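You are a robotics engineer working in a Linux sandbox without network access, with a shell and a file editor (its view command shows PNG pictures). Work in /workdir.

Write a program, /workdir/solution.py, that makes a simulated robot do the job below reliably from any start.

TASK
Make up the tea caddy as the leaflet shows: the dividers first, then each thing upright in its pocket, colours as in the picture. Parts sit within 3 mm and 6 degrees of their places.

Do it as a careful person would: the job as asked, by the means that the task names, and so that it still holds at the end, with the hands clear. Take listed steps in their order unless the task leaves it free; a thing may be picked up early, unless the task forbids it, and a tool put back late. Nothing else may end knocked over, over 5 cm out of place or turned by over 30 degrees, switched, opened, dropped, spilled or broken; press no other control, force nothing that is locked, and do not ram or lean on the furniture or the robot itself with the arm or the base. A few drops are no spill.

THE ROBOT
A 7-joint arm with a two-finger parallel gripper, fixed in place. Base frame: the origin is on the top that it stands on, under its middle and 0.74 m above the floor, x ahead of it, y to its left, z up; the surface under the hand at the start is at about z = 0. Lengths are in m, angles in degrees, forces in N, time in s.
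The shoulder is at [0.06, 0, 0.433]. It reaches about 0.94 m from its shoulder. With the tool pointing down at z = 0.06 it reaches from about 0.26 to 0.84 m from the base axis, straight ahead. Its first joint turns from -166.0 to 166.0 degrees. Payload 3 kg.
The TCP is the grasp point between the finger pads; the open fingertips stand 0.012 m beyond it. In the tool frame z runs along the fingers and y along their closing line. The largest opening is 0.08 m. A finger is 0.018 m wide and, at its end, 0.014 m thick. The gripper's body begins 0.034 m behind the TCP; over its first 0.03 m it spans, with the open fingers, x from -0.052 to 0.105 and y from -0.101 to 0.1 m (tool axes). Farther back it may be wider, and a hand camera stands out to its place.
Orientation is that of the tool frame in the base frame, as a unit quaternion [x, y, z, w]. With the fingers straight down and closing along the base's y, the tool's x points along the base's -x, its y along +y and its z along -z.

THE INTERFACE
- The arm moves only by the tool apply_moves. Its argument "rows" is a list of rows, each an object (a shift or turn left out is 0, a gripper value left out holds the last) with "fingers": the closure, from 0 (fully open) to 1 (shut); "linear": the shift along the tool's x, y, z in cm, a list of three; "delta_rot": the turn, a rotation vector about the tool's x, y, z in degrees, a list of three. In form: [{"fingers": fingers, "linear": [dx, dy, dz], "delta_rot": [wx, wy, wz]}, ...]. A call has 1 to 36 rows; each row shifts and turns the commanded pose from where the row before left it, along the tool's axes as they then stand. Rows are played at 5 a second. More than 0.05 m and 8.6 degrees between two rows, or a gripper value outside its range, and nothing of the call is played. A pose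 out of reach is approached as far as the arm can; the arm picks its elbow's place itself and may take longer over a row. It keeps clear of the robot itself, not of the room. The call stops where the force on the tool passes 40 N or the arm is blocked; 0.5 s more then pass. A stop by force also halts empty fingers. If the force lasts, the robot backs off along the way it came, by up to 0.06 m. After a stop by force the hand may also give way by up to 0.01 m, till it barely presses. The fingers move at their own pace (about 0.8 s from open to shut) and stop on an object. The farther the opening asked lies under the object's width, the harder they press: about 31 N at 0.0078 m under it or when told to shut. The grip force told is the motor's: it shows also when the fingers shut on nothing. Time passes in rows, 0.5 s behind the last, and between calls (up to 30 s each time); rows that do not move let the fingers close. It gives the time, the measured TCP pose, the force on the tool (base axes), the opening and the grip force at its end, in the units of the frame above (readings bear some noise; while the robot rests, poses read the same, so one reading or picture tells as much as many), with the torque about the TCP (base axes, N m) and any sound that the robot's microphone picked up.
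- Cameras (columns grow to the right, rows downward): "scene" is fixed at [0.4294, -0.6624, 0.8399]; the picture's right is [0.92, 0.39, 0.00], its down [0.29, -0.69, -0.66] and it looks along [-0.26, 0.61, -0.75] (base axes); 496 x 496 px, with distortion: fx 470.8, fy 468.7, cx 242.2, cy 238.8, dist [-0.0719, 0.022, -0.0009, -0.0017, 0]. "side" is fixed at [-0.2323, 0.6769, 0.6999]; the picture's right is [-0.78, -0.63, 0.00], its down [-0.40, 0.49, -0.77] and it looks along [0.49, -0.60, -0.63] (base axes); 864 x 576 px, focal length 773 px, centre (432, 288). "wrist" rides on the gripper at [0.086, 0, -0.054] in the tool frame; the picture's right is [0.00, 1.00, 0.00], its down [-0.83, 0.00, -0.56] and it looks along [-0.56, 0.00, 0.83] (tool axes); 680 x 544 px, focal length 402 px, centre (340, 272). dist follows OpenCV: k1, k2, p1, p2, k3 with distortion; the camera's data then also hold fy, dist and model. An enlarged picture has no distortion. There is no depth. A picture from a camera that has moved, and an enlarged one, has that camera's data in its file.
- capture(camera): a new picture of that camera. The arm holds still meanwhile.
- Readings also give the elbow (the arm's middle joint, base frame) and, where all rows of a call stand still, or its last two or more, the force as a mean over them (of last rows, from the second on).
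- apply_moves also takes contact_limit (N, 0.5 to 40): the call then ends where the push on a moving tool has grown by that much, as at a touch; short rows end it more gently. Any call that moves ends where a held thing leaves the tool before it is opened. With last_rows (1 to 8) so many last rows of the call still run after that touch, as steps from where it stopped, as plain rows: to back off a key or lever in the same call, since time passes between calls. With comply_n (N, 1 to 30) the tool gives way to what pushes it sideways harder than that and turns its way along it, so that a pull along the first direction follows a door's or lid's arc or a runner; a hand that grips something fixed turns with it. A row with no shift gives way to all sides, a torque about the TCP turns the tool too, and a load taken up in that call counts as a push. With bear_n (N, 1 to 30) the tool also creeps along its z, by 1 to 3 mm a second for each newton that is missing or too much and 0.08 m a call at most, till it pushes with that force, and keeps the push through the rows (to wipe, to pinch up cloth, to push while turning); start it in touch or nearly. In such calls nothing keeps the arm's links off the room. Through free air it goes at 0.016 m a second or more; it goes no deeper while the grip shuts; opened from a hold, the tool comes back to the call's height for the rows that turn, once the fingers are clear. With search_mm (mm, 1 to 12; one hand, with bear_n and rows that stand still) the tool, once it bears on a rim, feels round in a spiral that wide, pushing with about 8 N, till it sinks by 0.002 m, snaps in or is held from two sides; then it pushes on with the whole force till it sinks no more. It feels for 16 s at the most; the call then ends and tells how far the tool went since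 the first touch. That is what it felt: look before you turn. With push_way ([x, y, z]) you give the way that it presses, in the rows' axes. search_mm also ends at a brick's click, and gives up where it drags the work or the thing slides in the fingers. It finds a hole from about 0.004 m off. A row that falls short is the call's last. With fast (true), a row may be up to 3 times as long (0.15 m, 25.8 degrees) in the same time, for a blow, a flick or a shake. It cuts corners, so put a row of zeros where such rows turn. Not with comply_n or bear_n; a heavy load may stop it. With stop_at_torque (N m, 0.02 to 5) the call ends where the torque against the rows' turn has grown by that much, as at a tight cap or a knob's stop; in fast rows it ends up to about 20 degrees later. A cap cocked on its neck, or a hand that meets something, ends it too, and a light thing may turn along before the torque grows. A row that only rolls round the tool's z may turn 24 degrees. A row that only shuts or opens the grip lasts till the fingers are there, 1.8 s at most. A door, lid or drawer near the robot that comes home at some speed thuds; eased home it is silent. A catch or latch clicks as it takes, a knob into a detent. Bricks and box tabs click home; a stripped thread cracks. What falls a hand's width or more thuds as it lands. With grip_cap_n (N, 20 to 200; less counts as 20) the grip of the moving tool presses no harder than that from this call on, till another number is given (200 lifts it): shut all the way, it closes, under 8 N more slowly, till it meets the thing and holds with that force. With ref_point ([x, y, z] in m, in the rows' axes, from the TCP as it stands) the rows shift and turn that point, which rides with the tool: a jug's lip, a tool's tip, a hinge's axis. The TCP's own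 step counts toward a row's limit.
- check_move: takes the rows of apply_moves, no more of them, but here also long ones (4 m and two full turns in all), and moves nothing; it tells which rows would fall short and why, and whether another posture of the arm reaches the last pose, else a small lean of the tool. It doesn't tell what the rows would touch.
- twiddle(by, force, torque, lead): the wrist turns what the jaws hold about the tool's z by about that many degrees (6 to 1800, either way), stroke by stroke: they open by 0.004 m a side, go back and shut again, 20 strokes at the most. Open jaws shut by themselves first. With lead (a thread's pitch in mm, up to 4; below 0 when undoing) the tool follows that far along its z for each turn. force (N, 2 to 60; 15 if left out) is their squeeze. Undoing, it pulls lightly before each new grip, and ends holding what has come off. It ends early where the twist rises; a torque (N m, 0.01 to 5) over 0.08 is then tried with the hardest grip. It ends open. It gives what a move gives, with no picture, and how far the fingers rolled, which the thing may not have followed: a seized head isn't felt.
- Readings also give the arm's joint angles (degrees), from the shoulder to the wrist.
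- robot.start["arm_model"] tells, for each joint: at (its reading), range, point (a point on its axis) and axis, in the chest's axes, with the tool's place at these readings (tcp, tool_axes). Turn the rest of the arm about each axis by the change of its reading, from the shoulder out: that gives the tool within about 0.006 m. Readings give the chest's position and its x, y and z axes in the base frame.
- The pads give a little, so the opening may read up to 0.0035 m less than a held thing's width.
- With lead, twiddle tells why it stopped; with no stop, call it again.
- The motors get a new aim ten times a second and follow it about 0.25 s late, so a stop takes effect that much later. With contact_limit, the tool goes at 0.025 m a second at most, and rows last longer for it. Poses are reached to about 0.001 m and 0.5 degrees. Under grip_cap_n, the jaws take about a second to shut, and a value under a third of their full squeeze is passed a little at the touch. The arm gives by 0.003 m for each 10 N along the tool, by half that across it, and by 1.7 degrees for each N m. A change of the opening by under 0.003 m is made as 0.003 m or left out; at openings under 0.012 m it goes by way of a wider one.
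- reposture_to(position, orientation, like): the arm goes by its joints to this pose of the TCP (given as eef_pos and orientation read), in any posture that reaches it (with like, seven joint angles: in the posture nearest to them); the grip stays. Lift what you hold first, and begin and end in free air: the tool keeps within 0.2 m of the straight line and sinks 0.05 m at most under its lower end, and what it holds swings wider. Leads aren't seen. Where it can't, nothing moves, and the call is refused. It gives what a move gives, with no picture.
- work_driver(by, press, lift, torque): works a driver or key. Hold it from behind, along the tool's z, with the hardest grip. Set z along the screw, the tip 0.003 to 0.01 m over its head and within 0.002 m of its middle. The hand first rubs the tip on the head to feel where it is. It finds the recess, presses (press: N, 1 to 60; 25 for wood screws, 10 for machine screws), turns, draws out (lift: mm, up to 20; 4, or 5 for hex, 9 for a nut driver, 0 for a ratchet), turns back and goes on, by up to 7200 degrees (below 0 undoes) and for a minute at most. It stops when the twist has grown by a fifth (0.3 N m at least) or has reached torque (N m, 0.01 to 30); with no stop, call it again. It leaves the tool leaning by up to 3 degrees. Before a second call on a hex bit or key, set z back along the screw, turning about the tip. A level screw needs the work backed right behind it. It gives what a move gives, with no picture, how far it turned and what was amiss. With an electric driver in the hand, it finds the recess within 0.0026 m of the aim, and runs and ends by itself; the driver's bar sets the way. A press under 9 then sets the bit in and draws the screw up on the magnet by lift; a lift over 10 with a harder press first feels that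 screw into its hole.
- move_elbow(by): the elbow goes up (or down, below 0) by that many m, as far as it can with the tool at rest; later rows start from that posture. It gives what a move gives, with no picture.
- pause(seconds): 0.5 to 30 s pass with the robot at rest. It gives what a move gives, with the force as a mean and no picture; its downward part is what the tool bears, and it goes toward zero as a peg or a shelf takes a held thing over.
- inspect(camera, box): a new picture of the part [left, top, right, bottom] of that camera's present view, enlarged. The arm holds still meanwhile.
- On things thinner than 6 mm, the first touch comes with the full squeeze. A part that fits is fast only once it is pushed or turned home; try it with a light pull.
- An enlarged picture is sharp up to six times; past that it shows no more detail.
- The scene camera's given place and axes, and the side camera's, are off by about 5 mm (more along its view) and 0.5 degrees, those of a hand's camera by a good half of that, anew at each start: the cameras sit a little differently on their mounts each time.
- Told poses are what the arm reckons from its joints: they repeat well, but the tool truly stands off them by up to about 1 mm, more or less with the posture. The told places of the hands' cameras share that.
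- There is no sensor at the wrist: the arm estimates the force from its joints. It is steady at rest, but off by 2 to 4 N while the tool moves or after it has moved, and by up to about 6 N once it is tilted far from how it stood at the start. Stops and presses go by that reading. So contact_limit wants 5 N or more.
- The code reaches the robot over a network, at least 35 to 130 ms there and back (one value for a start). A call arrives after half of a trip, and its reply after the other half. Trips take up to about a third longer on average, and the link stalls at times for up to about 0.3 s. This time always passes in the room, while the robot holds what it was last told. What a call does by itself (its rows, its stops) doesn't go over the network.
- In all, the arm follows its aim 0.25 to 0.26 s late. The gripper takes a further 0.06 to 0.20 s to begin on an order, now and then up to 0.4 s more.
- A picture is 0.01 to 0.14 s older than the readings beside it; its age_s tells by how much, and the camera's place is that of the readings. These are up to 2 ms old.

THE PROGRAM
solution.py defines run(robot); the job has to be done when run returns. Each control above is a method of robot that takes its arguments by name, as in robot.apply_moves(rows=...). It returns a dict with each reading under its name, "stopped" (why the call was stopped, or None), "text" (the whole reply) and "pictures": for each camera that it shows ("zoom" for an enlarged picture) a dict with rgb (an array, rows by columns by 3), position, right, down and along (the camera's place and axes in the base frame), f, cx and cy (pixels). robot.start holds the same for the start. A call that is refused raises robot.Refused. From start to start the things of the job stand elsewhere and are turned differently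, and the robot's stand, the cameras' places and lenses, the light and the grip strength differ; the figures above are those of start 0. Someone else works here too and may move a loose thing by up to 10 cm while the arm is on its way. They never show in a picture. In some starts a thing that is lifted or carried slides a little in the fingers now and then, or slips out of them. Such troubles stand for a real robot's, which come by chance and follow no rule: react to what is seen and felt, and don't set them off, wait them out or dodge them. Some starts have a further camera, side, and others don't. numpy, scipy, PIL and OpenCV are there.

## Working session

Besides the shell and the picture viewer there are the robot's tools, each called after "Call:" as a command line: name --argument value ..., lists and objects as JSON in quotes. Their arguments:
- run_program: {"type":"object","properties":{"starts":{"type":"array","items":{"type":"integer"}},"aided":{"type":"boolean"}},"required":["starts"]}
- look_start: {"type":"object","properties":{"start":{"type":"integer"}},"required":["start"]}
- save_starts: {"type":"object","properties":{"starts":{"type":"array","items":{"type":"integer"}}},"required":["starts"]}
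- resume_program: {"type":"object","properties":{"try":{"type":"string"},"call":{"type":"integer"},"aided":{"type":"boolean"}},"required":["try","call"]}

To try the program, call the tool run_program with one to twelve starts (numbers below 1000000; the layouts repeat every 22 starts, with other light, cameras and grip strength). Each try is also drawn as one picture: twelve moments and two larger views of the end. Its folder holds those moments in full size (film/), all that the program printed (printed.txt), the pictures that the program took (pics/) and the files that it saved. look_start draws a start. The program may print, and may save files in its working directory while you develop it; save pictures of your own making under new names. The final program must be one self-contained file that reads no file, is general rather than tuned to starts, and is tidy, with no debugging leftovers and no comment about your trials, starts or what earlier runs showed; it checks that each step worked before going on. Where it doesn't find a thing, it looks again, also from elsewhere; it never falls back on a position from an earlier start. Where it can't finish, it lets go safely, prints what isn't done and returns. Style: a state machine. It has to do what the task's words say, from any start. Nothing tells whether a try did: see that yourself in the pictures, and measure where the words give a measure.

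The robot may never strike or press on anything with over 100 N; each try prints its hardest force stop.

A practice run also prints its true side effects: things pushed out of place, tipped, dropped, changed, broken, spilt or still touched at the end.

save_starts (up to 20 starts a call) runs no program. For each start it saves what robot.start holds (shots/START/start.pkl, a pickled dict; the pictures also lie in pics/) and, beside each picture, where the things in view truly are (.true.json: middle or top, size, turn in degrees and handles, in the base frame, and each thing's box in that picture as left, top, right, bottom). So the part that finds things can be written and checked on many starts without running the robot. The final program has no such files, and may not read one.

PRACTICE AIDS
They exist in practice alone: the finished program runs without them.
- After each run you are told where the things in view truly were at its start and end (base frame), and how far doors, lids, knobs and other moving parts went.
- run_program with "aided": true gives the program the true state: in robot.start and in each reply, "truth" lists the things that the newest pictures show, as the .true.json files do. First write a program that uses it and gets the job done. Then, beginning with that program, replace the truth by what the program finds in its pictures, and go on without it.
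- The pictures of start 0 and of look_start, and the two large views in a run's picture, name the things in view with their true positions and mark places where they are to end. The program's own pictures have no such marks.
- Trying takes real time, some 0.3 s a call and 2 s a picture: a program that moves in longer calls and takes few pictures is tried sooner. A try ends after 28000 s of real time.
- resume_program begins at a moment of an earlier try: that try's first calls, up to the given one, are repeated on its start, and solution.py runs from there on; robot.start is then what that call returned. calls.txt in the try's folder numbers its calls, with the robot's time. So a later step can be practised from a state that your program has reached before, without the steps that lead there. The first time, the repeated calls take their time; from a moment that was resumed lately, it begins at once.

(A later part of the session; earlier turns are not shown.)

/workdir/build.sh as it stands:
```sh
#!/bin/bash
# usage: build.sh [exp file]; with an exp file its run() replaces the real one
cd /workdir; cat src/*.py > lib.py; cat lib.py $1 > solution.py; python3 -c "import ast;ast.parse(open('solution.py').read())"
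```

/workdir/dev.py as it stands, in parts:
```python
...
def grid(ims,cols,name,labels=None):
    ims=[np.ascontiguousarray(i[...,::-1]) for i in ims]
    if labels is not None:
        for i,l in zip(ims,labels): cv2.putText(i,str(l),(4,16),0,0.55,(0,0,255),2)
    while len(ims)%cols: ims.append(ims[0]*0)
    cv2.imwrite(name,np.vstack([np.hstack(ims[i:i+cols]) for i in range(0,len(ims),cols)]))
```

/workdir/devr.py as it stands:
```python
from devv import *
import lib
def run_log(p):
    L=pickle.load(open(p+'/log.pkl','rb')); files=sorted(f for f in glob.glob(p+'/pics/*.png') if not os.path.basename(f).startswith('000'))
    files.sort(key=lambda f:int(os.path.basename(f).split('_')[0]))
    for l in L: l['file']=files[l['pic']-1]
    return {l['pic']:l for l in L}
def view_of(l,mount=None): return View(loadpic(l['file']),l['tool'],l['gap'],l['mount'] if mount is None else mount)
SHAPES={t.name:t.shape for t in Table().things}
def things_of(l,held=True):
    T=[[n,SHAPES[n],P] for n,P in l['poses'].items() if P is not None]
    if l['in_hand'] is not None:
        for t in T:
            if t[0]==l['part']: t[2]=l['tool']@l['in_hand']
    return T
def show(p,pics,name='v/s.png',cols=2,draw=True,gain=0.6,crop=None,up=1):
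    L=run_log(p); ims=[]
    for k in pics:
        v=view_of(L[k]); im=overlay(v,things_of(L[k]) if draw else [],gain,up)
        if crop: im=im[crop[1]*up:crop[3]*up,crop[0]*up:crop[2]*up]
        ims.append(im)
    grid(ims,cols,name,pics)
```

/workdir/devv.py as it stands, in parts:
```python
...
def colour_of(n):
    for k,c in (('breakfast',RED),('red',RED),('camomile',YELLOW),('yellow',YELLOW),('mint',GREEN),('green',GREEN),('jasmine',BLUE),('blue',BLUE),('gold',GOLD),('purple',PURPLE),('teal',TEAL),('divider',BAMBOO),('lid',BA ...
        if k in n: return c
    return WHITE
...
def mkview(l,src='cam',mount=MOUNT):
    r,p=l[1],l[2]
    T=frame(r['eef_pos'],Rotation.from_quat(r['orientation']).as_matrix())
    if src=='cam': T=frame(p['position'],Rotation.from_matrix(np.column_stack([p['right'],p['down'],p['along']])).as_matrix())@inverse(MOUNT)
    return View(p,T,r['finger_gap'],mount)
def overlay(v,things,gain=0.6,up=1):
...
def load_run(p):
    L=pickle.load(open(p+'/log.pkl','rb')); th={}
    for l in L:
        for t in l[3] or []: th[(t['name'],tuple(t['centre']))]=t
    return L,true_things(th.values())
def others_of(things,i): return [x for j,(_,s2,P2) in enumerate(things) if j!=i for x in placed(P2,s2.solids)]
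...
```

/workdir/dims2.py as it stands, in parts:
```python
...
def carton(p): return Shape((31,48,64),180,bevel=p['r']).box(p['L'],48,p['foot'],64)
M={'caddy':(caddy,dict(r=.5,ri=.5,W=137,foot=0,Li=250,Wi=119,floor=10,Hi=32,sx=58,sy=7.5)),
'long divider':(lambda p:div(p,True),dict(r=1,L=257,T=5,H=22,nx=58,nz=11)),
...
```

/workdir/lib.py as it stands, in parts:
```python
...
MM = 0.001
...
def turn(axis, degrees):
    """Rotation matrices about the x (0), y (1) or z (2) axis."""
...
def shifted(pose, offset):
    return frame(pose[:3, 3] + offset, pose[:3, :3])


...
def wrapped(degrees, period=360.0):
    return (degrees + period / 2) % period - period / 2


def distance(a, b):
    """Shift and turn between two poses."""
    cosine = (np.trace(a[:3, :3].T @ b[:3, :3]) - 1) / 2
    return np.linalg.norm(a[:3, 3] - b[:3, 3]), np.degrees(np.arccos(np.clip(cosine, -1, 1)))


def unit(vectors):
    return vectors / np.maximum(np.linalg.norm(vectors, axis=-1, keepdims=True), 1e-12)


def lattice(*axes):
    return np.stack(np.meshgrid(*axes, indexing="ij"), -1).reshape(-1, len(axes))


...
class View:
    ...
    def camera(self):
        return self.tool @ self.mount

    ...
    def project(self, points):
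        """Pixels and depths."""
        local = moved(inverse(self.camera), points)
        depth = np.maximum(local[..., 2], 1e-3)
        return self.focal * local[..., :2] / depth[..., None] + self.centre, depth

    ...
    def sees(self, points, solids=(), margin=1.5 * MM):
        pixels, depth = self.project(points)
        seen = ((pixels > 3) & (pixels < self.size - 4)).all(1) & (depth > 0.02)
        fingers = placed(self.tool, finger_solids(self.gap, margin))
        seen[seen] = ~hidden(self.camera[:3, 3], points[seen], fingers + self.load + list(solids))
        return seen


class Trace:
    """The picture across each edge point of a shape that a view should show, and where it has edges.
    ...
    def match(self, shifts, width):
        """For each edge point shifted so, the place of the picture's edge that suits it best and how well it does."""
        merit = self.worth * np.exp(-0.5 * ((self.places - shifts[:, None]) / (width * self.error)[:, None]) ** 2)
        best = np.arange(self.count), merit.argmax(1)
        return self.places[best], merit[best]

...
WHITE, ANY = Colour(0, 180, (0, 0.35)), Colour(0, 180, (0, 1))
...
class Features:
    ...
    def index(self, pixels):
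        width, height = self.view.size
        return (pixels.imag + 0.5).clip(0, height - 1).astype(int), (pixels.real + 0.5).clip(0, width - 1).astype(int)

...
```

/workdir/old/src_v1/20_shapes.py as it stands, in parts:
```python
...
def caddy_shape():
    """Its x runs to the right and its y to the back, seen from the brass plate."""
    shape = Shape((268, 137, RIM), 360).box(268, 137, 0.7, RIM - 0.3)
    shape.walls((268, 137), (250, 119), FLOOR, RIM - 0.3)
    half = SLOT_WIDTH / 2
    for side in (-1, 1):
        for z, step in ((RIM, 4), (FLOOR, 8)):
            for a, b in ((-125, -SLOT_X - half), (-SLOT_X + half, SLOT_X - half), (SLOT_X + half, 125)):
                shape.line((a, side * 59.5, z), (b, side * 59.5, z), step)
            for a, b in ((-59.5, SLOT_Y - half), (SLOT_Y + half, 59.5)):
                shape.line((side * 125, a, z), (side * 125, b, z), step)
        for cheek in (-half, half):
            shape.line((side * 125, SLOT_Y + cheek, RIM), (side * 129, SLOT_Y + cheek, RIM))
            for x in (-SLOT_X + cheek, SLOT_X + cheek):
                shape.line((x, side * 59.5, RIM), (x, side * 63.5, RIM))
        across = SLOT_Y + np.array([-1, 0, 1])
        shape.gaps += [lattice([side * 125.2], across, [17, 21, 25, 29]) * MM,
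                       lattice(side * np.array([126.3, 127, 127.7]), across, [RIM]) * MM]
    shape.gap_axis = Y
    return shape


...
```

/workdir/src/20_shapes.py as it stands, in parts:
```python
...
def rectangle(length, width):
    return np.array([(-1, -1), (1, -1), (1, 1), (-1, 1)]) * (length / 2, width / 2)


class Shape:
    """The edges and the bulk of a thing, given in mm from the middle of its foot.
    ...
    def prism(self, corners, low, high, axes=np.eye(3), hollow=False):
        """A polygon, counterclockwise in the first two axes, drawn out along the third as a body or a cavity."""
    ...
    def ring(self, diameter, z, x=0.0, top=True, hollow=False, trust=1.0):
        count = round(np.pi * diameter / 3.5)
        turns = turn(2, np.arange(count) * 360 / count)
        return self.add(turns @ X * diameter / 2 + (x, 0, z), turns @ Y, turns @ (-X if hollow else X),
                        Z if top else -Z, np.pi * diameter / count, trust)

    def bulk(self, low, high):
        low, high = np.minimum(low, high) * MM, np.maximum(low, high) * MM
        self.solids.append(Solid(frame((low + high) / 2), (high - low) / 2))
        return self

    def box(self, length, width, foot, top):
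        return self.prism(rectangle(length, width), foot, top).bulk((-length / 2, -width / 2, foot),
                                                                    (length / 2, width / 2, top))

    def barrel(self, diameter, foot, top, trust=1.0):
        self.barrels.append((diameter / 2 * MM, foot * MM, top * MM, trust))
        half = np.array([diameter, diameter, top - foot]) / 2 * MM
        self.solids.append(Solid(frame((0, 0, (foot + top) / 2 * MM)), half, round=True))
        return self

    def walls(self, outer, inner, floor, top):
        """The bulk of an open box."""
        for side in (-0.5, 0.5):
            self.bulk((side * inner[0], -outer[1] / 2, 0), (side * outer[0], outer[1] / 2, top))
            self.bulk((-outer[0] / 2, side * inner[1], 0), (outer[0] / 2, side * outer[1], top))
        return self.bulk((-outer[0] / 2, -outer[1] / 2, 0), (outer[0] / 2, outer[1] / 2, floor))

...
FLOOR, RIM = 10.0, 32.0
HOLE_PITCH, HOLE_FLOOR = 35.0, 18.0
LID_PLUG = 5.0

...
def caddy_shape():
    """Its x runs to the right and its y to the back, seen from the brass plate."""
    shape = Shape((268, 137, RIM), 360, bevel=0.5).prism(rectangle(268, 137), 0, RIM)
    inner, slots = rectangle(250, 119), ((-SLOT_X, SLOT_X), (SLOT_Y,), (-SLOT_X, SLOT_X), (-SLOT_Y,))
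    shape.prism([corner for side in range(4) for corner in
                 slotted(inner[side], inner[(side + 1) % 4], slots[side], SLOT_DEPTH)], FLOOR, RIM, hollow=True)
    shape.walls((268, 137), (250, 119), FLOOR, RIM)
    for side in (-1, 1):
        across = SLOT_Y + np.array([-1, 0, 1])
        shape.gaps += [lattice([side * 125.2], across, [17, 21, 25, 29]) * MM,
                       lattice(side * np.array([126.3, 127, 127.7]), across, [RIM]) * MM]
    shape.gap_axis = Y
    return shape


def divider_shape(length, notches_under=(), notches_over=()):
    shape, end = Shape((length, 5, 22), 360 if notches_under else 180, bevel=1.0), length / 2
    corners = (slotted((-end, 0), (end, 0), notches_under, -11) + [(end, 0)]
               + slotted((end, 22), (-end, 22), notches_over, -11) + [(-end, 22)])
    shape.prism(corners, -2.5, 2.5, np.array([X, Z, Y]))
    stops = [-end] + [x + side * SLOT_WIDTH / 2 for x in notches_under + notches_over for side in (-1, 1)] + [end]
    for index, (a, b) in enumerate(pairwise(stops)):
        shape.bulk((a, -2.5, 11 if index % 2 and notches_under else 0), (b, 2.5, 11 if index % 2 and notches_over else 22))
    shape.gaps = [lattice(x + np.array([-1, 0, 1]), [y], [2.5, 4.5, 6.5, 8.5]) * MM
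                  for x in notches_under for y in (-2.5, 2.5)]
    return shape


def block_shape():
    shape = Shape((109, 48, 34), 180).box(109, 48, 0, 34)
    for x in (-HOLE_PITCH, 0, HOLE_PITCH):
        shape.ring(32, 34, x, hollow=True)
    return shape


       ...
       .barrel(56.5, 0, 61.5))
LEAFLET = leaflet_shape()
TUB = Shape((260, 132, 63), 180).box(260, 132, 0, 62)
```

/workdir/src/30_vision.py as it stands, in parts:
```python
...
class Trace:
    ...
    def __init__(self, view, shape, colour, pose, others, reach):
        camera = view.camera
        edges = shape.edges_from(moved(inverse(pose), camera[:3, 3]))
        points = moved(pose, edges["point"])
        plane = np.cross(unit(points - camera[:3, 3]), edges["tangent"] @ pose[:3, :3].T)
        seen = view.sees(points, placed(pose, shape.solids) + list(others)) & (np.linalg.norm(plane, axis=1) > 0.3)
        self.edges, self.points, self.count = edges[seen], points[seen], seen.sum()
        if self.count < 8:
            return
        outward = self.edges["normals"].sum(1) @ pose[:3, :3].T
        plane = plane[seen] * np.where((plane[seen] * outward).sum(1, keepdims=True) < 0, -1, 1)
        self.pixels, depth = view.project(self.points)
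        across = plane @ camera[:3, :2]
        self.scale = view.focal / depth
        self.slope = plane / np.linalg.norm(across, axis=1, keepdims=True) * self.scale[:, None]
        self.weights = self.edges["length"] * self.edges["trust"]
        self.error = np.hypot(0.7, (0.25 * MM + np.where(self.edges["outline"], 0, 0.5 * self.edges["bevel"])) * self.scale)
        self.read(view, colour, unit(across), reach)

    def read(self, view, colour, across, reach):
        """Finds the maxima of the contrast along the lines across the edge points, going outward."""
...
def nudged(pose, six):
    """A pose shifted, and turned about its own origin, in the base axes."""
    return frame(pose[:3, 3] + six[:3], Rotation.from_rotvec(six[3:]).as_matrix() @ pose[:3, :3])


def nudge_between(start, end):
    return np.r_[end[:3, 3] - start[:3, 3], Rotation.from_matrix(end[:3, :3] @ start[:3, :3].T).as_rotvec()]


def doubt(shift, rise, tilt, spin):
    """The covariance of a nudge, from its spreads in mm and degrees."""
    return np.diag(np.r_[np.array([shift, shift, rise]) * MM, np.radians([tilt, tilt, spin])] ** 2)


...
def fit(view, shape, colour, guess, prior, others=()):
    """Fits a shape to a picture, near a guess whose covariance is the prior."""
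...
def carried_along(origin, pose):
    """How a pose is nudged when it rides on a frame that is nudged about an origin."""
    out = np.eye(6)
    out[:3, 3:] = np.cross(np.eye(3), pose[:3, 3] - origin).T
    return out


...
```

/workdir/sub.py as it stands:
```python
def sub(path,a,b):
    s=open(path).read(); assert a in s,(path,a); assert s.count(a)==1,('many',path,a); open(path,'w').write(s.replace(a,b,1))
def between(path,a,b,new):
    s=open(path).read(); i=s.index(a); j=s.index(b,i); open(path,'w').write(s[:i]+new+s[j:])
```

View /workdir/v/s.png

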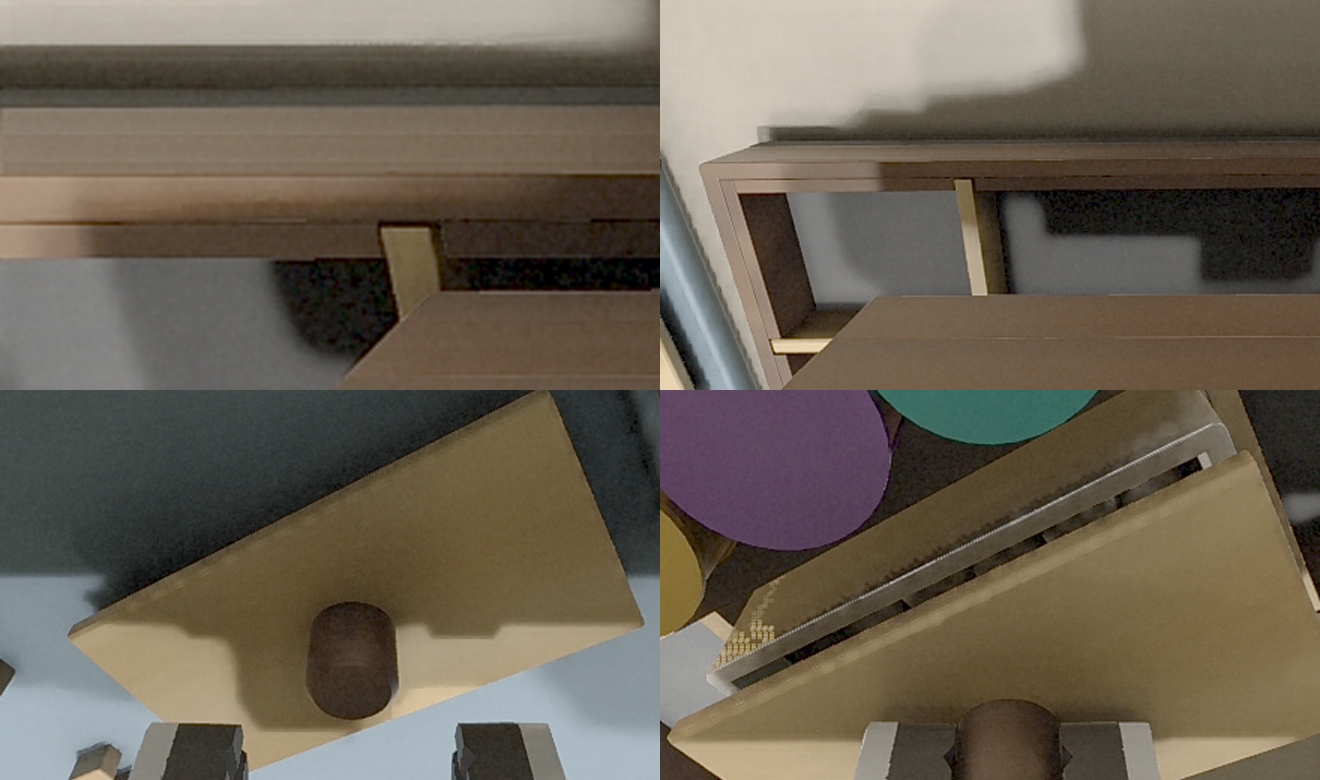

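```bash
cd /workdir; sed -i "s/r=.5,ri=.5,W=137,foot=0/r=.2,ri=.2,W=137,foot=9.5/" dims2.py; python3 - caddy near far < dims2.py
python3 - <<'EOF'
from sub import *
p='src/20_shapes.py'
sub(p,"HOLE_PITCH, HOLE_FLOOR = 35.0, 18.0\nLID_PLUG = 5.0","HOLE_PITCH, HOLE_FLOOR = 35.5, 18.0\nLID_PLUG = 7.0")
sub(p,"360, bevel=0.5).prism(rectangle(268, 137), 0, RIM)","360).prism(rectangle(268, 137), FLOOR, RIM)")
sub(p,"else 180, bevel=1.0)","else 180, bevel=0.5)")
sub(p,"Shape((109, 48, 34), 180).box(109, 48, 0, 34)","Shape((109, 48, 34), 180, bevel=0.2).box(109, 47.6, 0, 34)")
between(p,"POD = ","LEAFLET =",'''POD = (Shape((34, 34, 32.5), 0).ring(34, 32.5).ring(30, 0, top=False, trust=0.3)
       .barrel(31, 0, 31, trust=0.3).barrel(34, 31, 32.5))
CARTON = Shape((31, 48, 64), 180, bevel=0.4).box(31, 48, 0, 64)
POT = (Shape((108, 58, 40), 180, bevel=0.5).prism(rectangle(108, 57.8), 0, 40)
       .prism(rectangle(100, 50), 26, 40, hollow=True).walls((108, 58), (100, 50), 26, 40))
LID = (Shape((108, 58, 28), 180, bevel=0.5, face=11).box(108, 58, LID_PLUG, 11)
       .ring(15.8, 28, trust=0.5).barrel(17.8, 11, 27, trust=0.5))
CUP = (Shape((57, 57, 62), 0, bevel=0.5).ring(57, 62).ring(50.8, 62, hollow=True).ring(55, 0, top=False)
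       .barrel(56.5, 0, 61.5))
''')
EOF
./build.sh; time python3 - < tdet.py
```

```text
caddy 57 sup 0.78 r=0.48(0.13) ri=0.16(0.07) W=136.93(0.04) foot=9.00(0.14) Li=250.04(0.06) Wi=119.00(0.05) floor=10.02(0.06) Hi=31.89(0.06) sx=58.01(0.03) sy=7.45(0.04)
24 7s tea c 1.5/1.3; leafl 1.5/0.3 (0.439 0.149 0.002 -90); tub MISSING; pod b 0.8/0.2; sugar 0.8; sugar 1.4/0.1 BAD 6; long  1.2/0.2; short 0.7; short 0.7; tea c 1.2; tea c 0.9; break 1.5; camom 2.1; mint  1.5; jasmi 1.3; gold  1.1; purpl 0.8; teal  1.0/0.0
25 7s tea c 1.7; leafl 1.6/0.4 (0.450 -0.013 0.003 -88); tub MISSING; pod b 1.0; sugar 0.8; sugar 1.6/0.1 BAD 8; long  1.3/0.8; short 1.0/0.0; short 0.8/0.0; tea c 1.0; tea c 0.8; break 1.2; camom 1.7; mint  1.0; jasmi 1.4; gold  0.9/0.0; purpl 1.2; teal  1.4/0.0
28 6s tea c 0.9; leafl 1.1/0.3 (0.455 -0.232 0.004 -89); tub MISSING; pod b 0.6; sugar 0.9/0.2; sugar 1.9/0.9; long  1.5/0.8; short 0.9/0.1; short 0.6/0.1; tea c 0.7; tea c 0.5; break 0.5; camom 1.0; mint  0.5; jasmi 0.7; gold  0.4; purpl 0.7; teal  0.2 BAD 5
29 7s tea c 1.6/0.4; leafl 1.7/0.4 (0.452 0.157 0.004 -89); tub MISSING; pod b 0.7; sugar 0.7; sugar 1.6/0.4 BAD 5; long  0.9/0.6; short 0.6; short 0.5; tea c 1.1; tea c 1.0; break 1.4; camom 1.9; mint  1.2; jasmi 1.2; gold  1.4; purpl 0.8; teal  0.7
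31 7s tea c 1.3/0.2; leafl 1.4/0.1 (0.450 -0.013 0.004 -90); tub MISSING; pod b 0.8; sugar 0.7; sugar 1.6/0.4 BAD 6; long  1.3/0.8; short 0.9/0.2; short 0.7/0.2; tea c 0.9; tea c 0.8; break 1.0; camom 1.6; mint  0.8; jasmi 1.0; gold  0.9; purpl 0.8; teal  0.9
36 6s tea c 1.4; leafl 1.2/0.3 (0.390 -0.250 0.004 -134); tub MISSING; pod b 1.1; sugar 1.0/0.3; sugar 1.9/0.1; long  1.4/0.1; short 1.2/0.2; short 1.2/0.2; tea c 0.7; tea c 0.5; break 0.8; camom 1.7; mint  1.0; jasmi 1.0; gold  0.9; purpl 0.2; teal  0.8
39 6s tea c 0.9; leafl 1.1/0.0 (0.453 -0.022 0.003 -92); tub MISSING; pod b 0.5; sugar 0.5; sugar 1.5/0.3; long  1.1/0.8; short 0.6; short 0.1; tea c 0.7; tea c 0.5; break 0.8; camom 1.3; mint  0.7; jasmi 0.7; gold  0.7; purpl 0.7; teal  0.7
43 5s tea c 1.6; leafl 1.2/0.3 (0.411 -0.217 0.003 -134); tub MISSING; pod b 1.0; sugar 1.0/0.3; sugar 1.9/0.4; long  1.7/0.1; short 1.2; short 1.0; tea c 1.1; tea c 0.6; break 0.8; camom 1.6; mint  0.9; jasmi 1.1; gold  0.9; purpl 0.7; teal  0.3
real	0m50.602s
user	1m31.436s
sys	0m1.146s
```

```bash
cd /workdir; sed -i 's/prism(rectangle(268, 137), FLOOR, RIM)/prism(rectangle(268, 137), FLOOR - 1, RIM)/; s/Shape((268, 137, RIM), 360)/Shape((268, 137, RIM), 360, bevel=0.3)/' src/20_shapes.py; ./build.sh; python3 - <<EOF
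from devv import *
ims=[]
for s in (24,28,36,39):
    L,T=load_run('runs/011_start%d'%s); m,_=pickle.load(open('runs/011_start%d/cal.pkl'%s,'rb'))
    ims.append(overlay(mkview(L[0],'cam',m),[],0.8))
grid(ims,2,'v/s.png')
EOF
```

```text
(no output)
```

View /workdir/v/s.png

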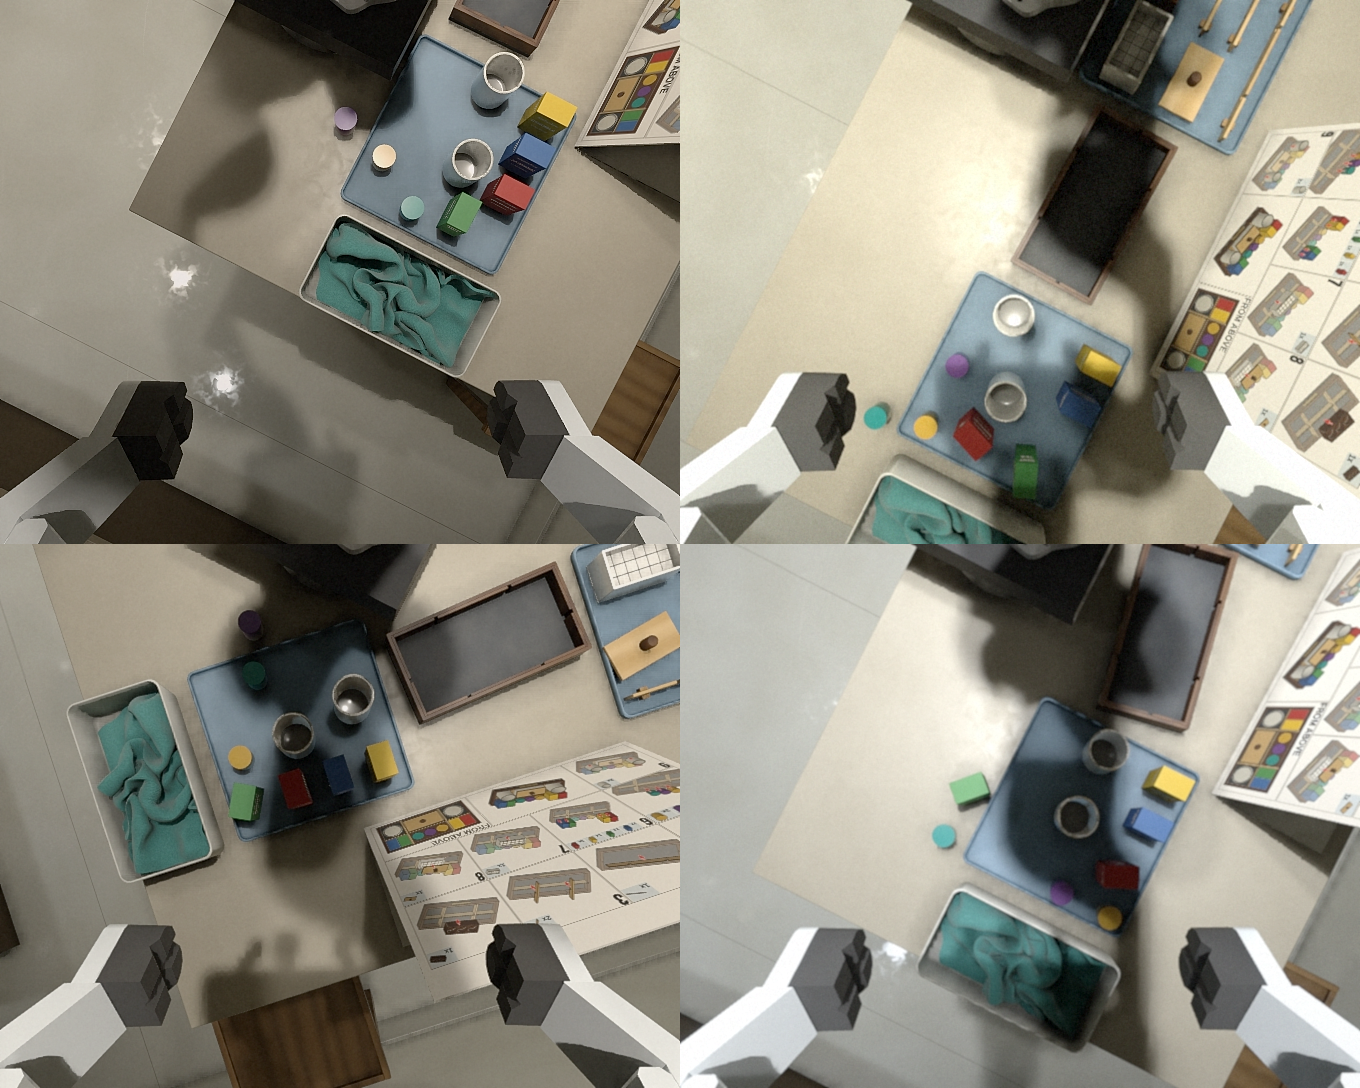

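```bash
cd /workdir; python3 - <<'EOF'
from sub import *
sub('src/20_shapes.py','TUB = Shape((260, 132, 63), 180).box(260, 132, 0, 62)','TUB = Shape((260, 132, 63), 180).prism(rectangle(260, 132), 61, 62).bulk((-130, -66, 0), (130, 66, 62))')
sub('src/30_vision.py','self.read(view, colour, unit(across), reach)','self.read(view, ANY if shape is TUB else colour, unit(across), reach)')
EOF
./build.sh; cat > tfit.py <<'EOF'
from devr import *
import sys,time
rng=np.random.default_rng(0)
def held_prior(tool,pose,sig):
    A=carried_along(tool[:3,3],pose)@np.kron(np.eye(2),tool[:3,:3]); return A@np.diag((np.array(sig)/U)**2)@A.T
for p,ks in (('runs/013_start3',[18,19,20,22,26,27,29,30,32]),('runs/013_start8',[57,58,59,61,63,64,65,66,68,72,93,94,251,252,253,254,256,260,261,262,263,265])):
    L=run_log(p)
    for k in ks:
        l=L[k]; v=view_of(l); T=things_of(l); held=l['in_hand'] is not None
        for i,(n,s,P) in enumerate(T):
            if n!=l['part'] and not (n=='caddy' and held and np.linalg.norm((l['tool']-P)[:2,3])<0.13): continue
            o=others_of(T,i); c=colour_of(n); H=held and n!='caddy'
            pr=held_prior(v.tool,P,(4,.6,4,1,4,1)) if H else doubt(4,1,0.2,2)
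            t0=time.time(); ref=fit(v,s,c,P,pr,o); ref=fit(v,s,c,ref.pose,pr,o); dt=(time.time()-t0)/2
            E=[];S=[]
            for _ in range(10):
                g=fit(v,s,c,nudged(ref.pose,np.linalg.cholesky(pr)@rng.normal(size=6)),pr,o); E.append(nudge_between(ref.pose,g.pose)*U); S.append(g.support)
            E=np.abs(np.array(E)); F=[]
            if not H:
              for _ in range(10):
                a=rng.uniform(0,360); g=fit(v,s,c,shifted(P,turn(2,a)@X*rng.uniform(.02,.08)),pr,o)
                if g.length>0.04 and distance(g.pose,ref.pose)[0]>0.003: F.append(g.support)
            print(k,n,'H' if H else '','sup %.2f len %.0f'%(ref.support,ref.length*1e3),'d',nudge_between(P,ref.pose)*U,'| max',E.max(0)[[0,1,2]],'bad',(E[:,:3].max(1)>1.2).sum(),'minsup %.2f'%min(S),'false %.2f'%max(F,default=0),'%.2fs'%dt)
EOF
python3 - < tfit.py
```

```text
18 long divider  sup 0.89 len 459 d [ 0.76 -0.33  0.75  0.07 -0.02 -0.04] | max [0.1  6.31 1.22] bad 3 minsup 0.72 false 0.39 0.08s
19 long divider  sup 0.92 len 444 d [ 0.18 -3.25  1.17 -0.07  0.05 -0.04] | max [0.1  5.92 0.83] bad 5 minsup 0.81 false 0.72 0.07s
20 long divider H sup 0.84 len 227 d [-0.31 -1.33 -1.82  1.76  0.65 -0.07] | max [0.58 5.81 4.59] bad 6 minsup 0.70 false 0.00 0.04s
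22 caddy  sup 0.78 len 910 d [ 0.14 -0.21 -0.01 -0.02  0.02 -0.03] | max [2.36 5.38 3.18] bad 1 minsup 0.43 false 0.56 0.17s
22 long divider H sup 0.88 len 227 d [-0.39 -1.47 -1.96  1.61  0.75 -0.04] | max [0.34 4.56 1.61] bad 4 minsup 0.78 false 0.00 0.04s
26 long divider  sup 0.88 len 467 d [-0.38 -4.35 -0.53  0.17  0.06 -0.  ] | max [0.13 5.99 2.03] bad 6 minsup 0.82 false 0.76 0.06s
27 left divider  sup 0.86 len 308 d [ 0.4  -2.1   1.16 -0.04 -0.12  0.03] | max [5.67 7.87 1.19] bad 5 minsup 0.32 false 0.56 0.03s
29 left divider  sup 0.76 len 346 d [-4.85 -0.13  1.39  0.05 -0.43  0.08] | max [3.01 6.93 1.52] bad 2 minsup 0.18 false 0.51 0.05s
30 left divider H sup 0.96 len 157 d [-0.07 -6.19  3.26 -2.18  0.35  0.05] | max [0.13 1.1  2.4 ] bad 2 minsup 0.92 false 0.00 0.03s
32 caddy  sup 0.78 len 889 d [ 0.12 -0.09  0.02  0.01 -0.01 -0.06] | max [0.05 0.03 0.08] bad 0 minsup 0.78 false 0.63 0.16s
32 left divider H sup 0.78 len 152 d [ 6.57 -0.1  -1.99 -0.42  1.21  0.1 ] | max [16.73  0.81  8.41] bad 8 minsup 0.64 false 0.00 0.03s
57 pod block  sup 0.89 len 602 d [-0.53 -0.74  1.16 -0.23  0.38 -0.04] | max [0.1  0.07 0.05] bad 0 minsup 0.89 false 0.19 0.05s
58 pod block  sup 0.83 len 512 d [-0.18  0.16  0.2  -0.15  0.38  0.09] | max [0.06 0.07 0.02] bad 0 minsup 0.82 false 0.29 0.07s
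59 pod block H sup 0.78 len 477 d [-0.13 -0.    0.15 -0.04  0.37  0.02] | max [0.57 0.56 0.69] bad 0 minsup 0.68 false 0.00 0.08s
61 caddy  sup 0.78 len 769 d [ 0.03  0.11 -0.08 -0.03 -0.21 -0.05] | max [1.13 7.06 1.6 ] bad 1 minsup 0.51 false 0.51 0.12s
61 pod block H sup 0.80 len 477 d [-0.17  0.01  0.13  0.02  0.41  0.  ] | max [0.01 0.01 0.  ] bad 0 minsup 0.79 false 0.00 0.07s
63 pod block  sup 0.74 len 468 d [-0.16 -0.33  0.14 -0.01  0.17 -0.04] | max [0.72 0.48 1.14] bad 0 minsup 0.68 false 0.28 0.05s
64 purple pod  sup 0.82 len 88 d [-0.37  0.08 -1.04  0.02 -0.02  0.  ] | max [0.24 0.49 1.48] bad 1 minsup 0.79 false 0.13 0.01s
65 purple pod  sup 0.83 len 88 d [-0.14 -0.24 -0.53 -0.01 -0.   -0.  ] | max [0.21 0.18 0.42] bad 0 minsup 0.80 false 0.14 0.02s
66 purple pod H sup 0.77 len 69 d [-0.06 -0.19 -0.28 -0.14  0.13  0.01] | max [0.54 0.52 0.41] bad 0 minsup 0.73 false 0.00 0.02s
68 caddy  sup 0.74 len 1205 d [ 0.34 -0.68  0.12  0.19 -0.11 -0.09] | max [0.   0.02 0.01] bad 0 minsup 0.73 false 0.64 0.21s
68 purple pod H sup 0.66 len 69 d [ 0.1  -0.04 -0.18 -0.05 -0.05  0.  ] | max [1.32 0.48 0.89] bad 1 minsup 0.55 false 0.00 0.02s
72 gold pod  sup 0.83 len 91 d [-0.29  0.02 -0.07  0.02  0.01 -0.  ] | max [0.46 0.24 0.53] bad 0 minsup 0.82 false 0.16 0.02s
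93 red carton  sup 0.96 len 303 d [ 0.57  0.31  0.63  0.02 -0.27  0.59] | max [0.1  0.25 0.2 ] bad 0 minsup 0.95 false 0.20 0.02s
94 red carton  sup 0.95 len 303 d [ 0.28 -0.15  0.53 -0.01 -0.4   0.1 ] | max [0.09 0.21 0.08] bad 0 minsup 0.95 false 0.29 0.03s
251 green carton  sup 0.63 len 303 d [-0.17  0.54 -0.17  0.17  0.06 -0.1 ] | max [0.67 3.7  0.46] bad 2 minsup 0.61 false 0.25 0.03s
252 sugar pot  sup 0.73 len 811 d [-1.19 -0.48  0.11 -0.13  0.45  0.04] | max [0.09 0.11 0.08] bad 0 minsup 0.72 false 0.40 0.06s
253 sugar pot  sup 0.69 len 671 d [-0.68  0.48 -0.13  0.09  0.05 -0.01] | max [0.4  0.69 0.46] bad 0 minsup 0.63 false 0.40 0.07s
254 sugar pot H sup 0.67 len 599 d [ 0.15 -0.05  0.06 -0.02 -0.1  -0.01] | max [1.24 0.93 1.09] bad 1 minsup 0.58 false 0.00 0.08s
256 caddy  sup 0.85 len 197 d [ 0.14  0.43  0.53 -0.04  0.03  0.1 ] | max [2.29 2.04 1.68] bad 2 minsup 0.56 false 0.30 0.04s
256 sugar pot H sup 0.60 len 599 d [ 0.4  -0.02  0.14 -0.25 -0.12  0.3 ] | max [2.5  1.65 1.38] bad 2 minsup 0.36 false 0.00 0.08s
260 sugar pot  sup 0.64 len 687 d [ 0.86  0.4   0.34 -0.06 -0.61  0.32] | max [0.32 0.12 0.21] bad 0 minsup 0.64 false 0.41 0.06s
261 lid  sup 0.90 len 402 d [-0.61 -0.03  0.56 -0.04  0.18 -0.02] | max [0.1  0.04 0.21] bad 0 minsup 0.89 false 0.41 0.04s
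262 lid  sup 0.90 len 365 d [ 0.18  0.06  0.49 -0.04  0.27  0.08] | max [0.06 0.01 0.05] bad 0 minsup 0.90 false 0.46 0.05s
263 lid H sup 0.87 len 307 d [ 1.28  0.15  0.31 -0.15  1.04  0.08] | max [1.91 0.02 0.32] bad 1 minsup 0.69 false 0.00 0.05s
265 caddy  sup 0.77 len 395 d [ 0.3   0.77 -0.09 -0.03  0.01  0.13] | max [8.34 1.32 0.83] bad 1 minsup 0.59 false 0.61 0.07s
265 lid H sup 0.83 len 307 d [-0.43  0.22 -0.09  0.05  0.07  0.11] | max [1.96 0.38 2.41] bad 1 minsup 0.65 false 0.00 0.05s
```

```bash
cd /workdir; cat > tshow.py <<'EOF'
from devr import *
def held_prior(tool,pose,sig):
    A=carried_along(tool[:3,3],pose)@np.kron(np.eye(2),tool[:3,:3]); return A@np.diag((np.array(sig)/U)**2)@A.T
def refit(p,k,name=None,pr=None,off=(0,0,0)):
    L=run_log(p); l=L[k]; v=view_of(l); T=things_of(l); name=name or l['part']
    i=[t[0] for t in T].index(name); n,s,P=T[i]; H=l['in_hand'] is not None and name==l['part']
    if pr is None: pr=held_prior(v.tool,P,(4,.6,4,1,4,1)) if H else doubt(4,1,0.2,2)
    g=fit(v,s,colour_of(n),shifted(P,np.array(off)*MM),pr,others_of(T,i)); print(k,n,'%.2f'%g.support,nudge_between(P,g.pose)*U)
    return v,[n,s,g.pose]
EOF
python3 - <<EOF
from tshow import *
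ims=[]
for k in (18,19,22,29,32):
    v,t=refit('runs/013_start3',k); ims.append(overlay(v,[t],0.7,2)[:,540:820])
grid(ims,5,'v/s.png')
EOF
```

```text
18 long divider 0.88 [ 0.76 -0.42  0.55  0.02 -0.01 -0.04]
19 long divider 0.91 [ 0.19 -3.3   1.04 -0.05  0.02 -0.03]
22 long divider 0.89 [-0.3  -1.87 -1.31  0.81  0.56 -0.02]
29 left divider 0.76 [-4.9  -0.23  1.25  0.01 -0.27  0.09]
32 left divider 0.76 [ 6.89 -0.08 -1.37 -0.2   0.23  0.02]
```

View /workdir/v/s.png

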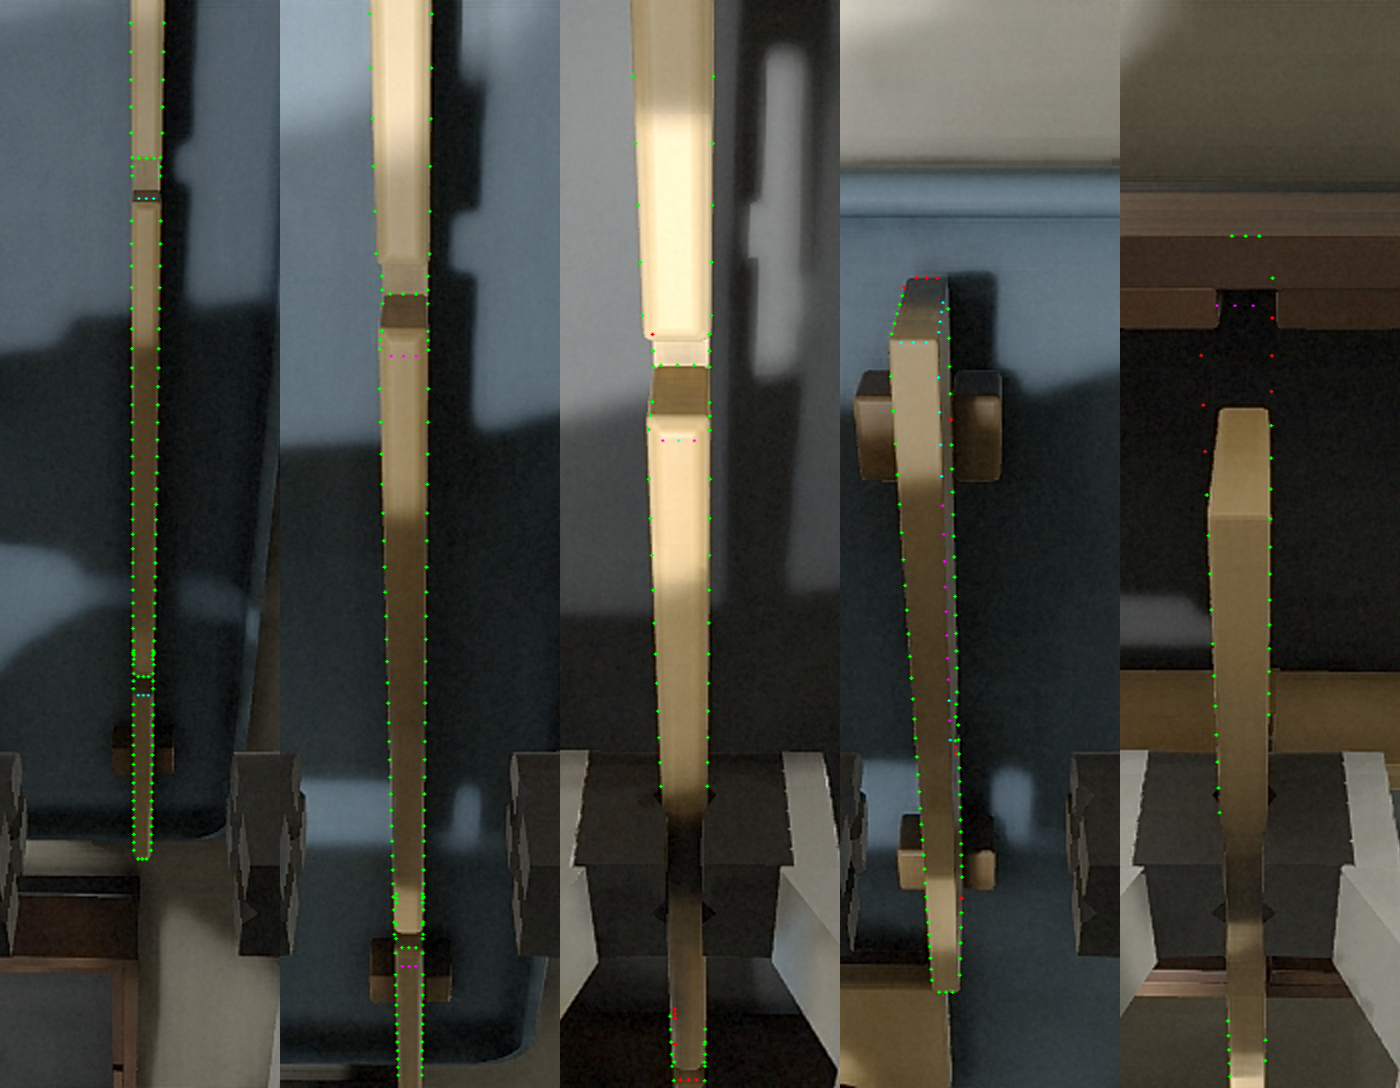

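```bash
cd /workdir; python3 - <<EOF
from devr import *
import collections
def stats(items):
    H=collections.defaultdict(list)
    for v,T in items:
        hsv=cv2.cvtColor(cv2.GaussianBlur(v.image,(0,0),0.8),cv2.COLOR_RGB2HSV)
        for i,(n,s,P) in enumerate(T):
            k='bamboo' if 'divider' in n or 'lid' in n else 'brown' if 'caddy' in n or 'block' in n else None
            if not k: continue
            t=Trace(v,s,colour_of(n),P,others_of(T,i),0.002)
            if t.count<8: continue
            ac=unit(t.slope@v.camera[:3,:2]); px=t.pixels-ac*(1+1.2e-3*t.scale)[:,None]; m=t.edges['outline']&(t.match(np.zeros(t.count),1)[1]>0.3)
            px=np.rint(px[m]).astype(int).clip(0,[679,543]); H[k].append(hsv[px[:,1],px[:,0]])
        g=lattice(np.arange(0.05,0.4,0.01),np.r_[np.arange(-0.4,-0.15,0.01)],[0]); g=g[g[:,0]<0.13]; g=g[v.sees(g)]
        if len(g): px=v.project(g)[0].astype(int); H['table'].append(hsv[px[:,1],px[:,0]])
    out=''
    for k in ('bamboo','brown','table'):
        a=np.vstack(H[k]); out+=' %s h %s s %s'%(k,np.percentile(wrapped(a[:,0]),[5,20,50,80,95]).round().astype(int),np.percentile(a[:,1],[5,50,95]).round(2))
    return out
for p in sorted(glob.glob('runs/011_*')):
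    L,T=load_run(p); m,_=pickle.load(open(p+'/cal.pkl','rb')); print(p[-2:],stats([(mkview(l,'cam',m),T) for l in L]))
for p,ks in (('runs/013_start3',range(14,29)),('runs/013_start8',range(14,70,2))):
    L=run_log(p); print(p[-2:],stats([(view_of(L[k]),things_of(L[k])) for k in ks if k in L]))
EOF
```

```text
24  bamboo h [31 34 35 36 40] s [0.27 0.41 0.67] brown h [19 23 25 26 29] s [0.25 0.41 0.63] table h [-36  37  38  39  41] s [0.2  0.23 0.39]
25  bamboo h [32 35 36 37 40] s [0.23 0.38 0.62] brown h [19 24 26 28 31] s [0.23 0.39 0.66] table h [39 40 41 42 44] s [0.17 0.2  0.37]
28  bamboo h [34 36 37 39 46] s [0.23 0.39 0.61] brown h [24 27 30 32 35] s [0.21 0.35 0.68] table h [42 43 45 46 57] s [0.14 0.21 0.33]
29  bamboo h [29 35 36 37 40] s [0.25 0.38 0.63] brown h [17 22 24 27 31] s [0.17 0.3  0.56] table h [-58  40  42  44 133] s [0.15 0.17 0.48]
31  bamboo h [31 34 35 36 38] s [0.21 0.33 0.59] brown h [15 20 23 25 30] s [0.18 0.33 0.61] table h [38 39 41 43 45] s [0.11 0.15 0.29]
36  bamboo h [31 34 35 36 38] s [0.29 0.41 0.67] brown h [19 23 25 27 31] s [0.22 0.37 0.67] table h [-173 -161 -158   41  150] s [0.06 0.21 0.34]
39  bamboo h [33 35 36 41 45] s [0.17 0.3  0.57] brown h [13 20 23 26 31] s [0.12 0.25 0.61] table h [ 41  43  45  47 121] s [0.08 0.12 0.32]
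43  bamboo h [34 39 40 41 43] s [0.32 0.42 0.63] brown h [27 29 31 34 38] s [0.23 0.39 0.66] table h [-177 -170    6  170  178] s [0.1  0.24 0.33]
t3  bamboo h [32 35 37 38 41] s [0.28 0.42 0.66] brown h [19 23 25 27 31] s [0.22 0.4  0.63] table h [42 43 45 46 46] s [0.14 0.16 0.32]
t8  bamboo h [28 33 35 36 37] s [0.37 0.61 0.78] brown h [16 23 25 27 32] s [0.28 0.49 0.72] table h [ 39  39  41  43 164] s [0.19 0.22 0.64]
```

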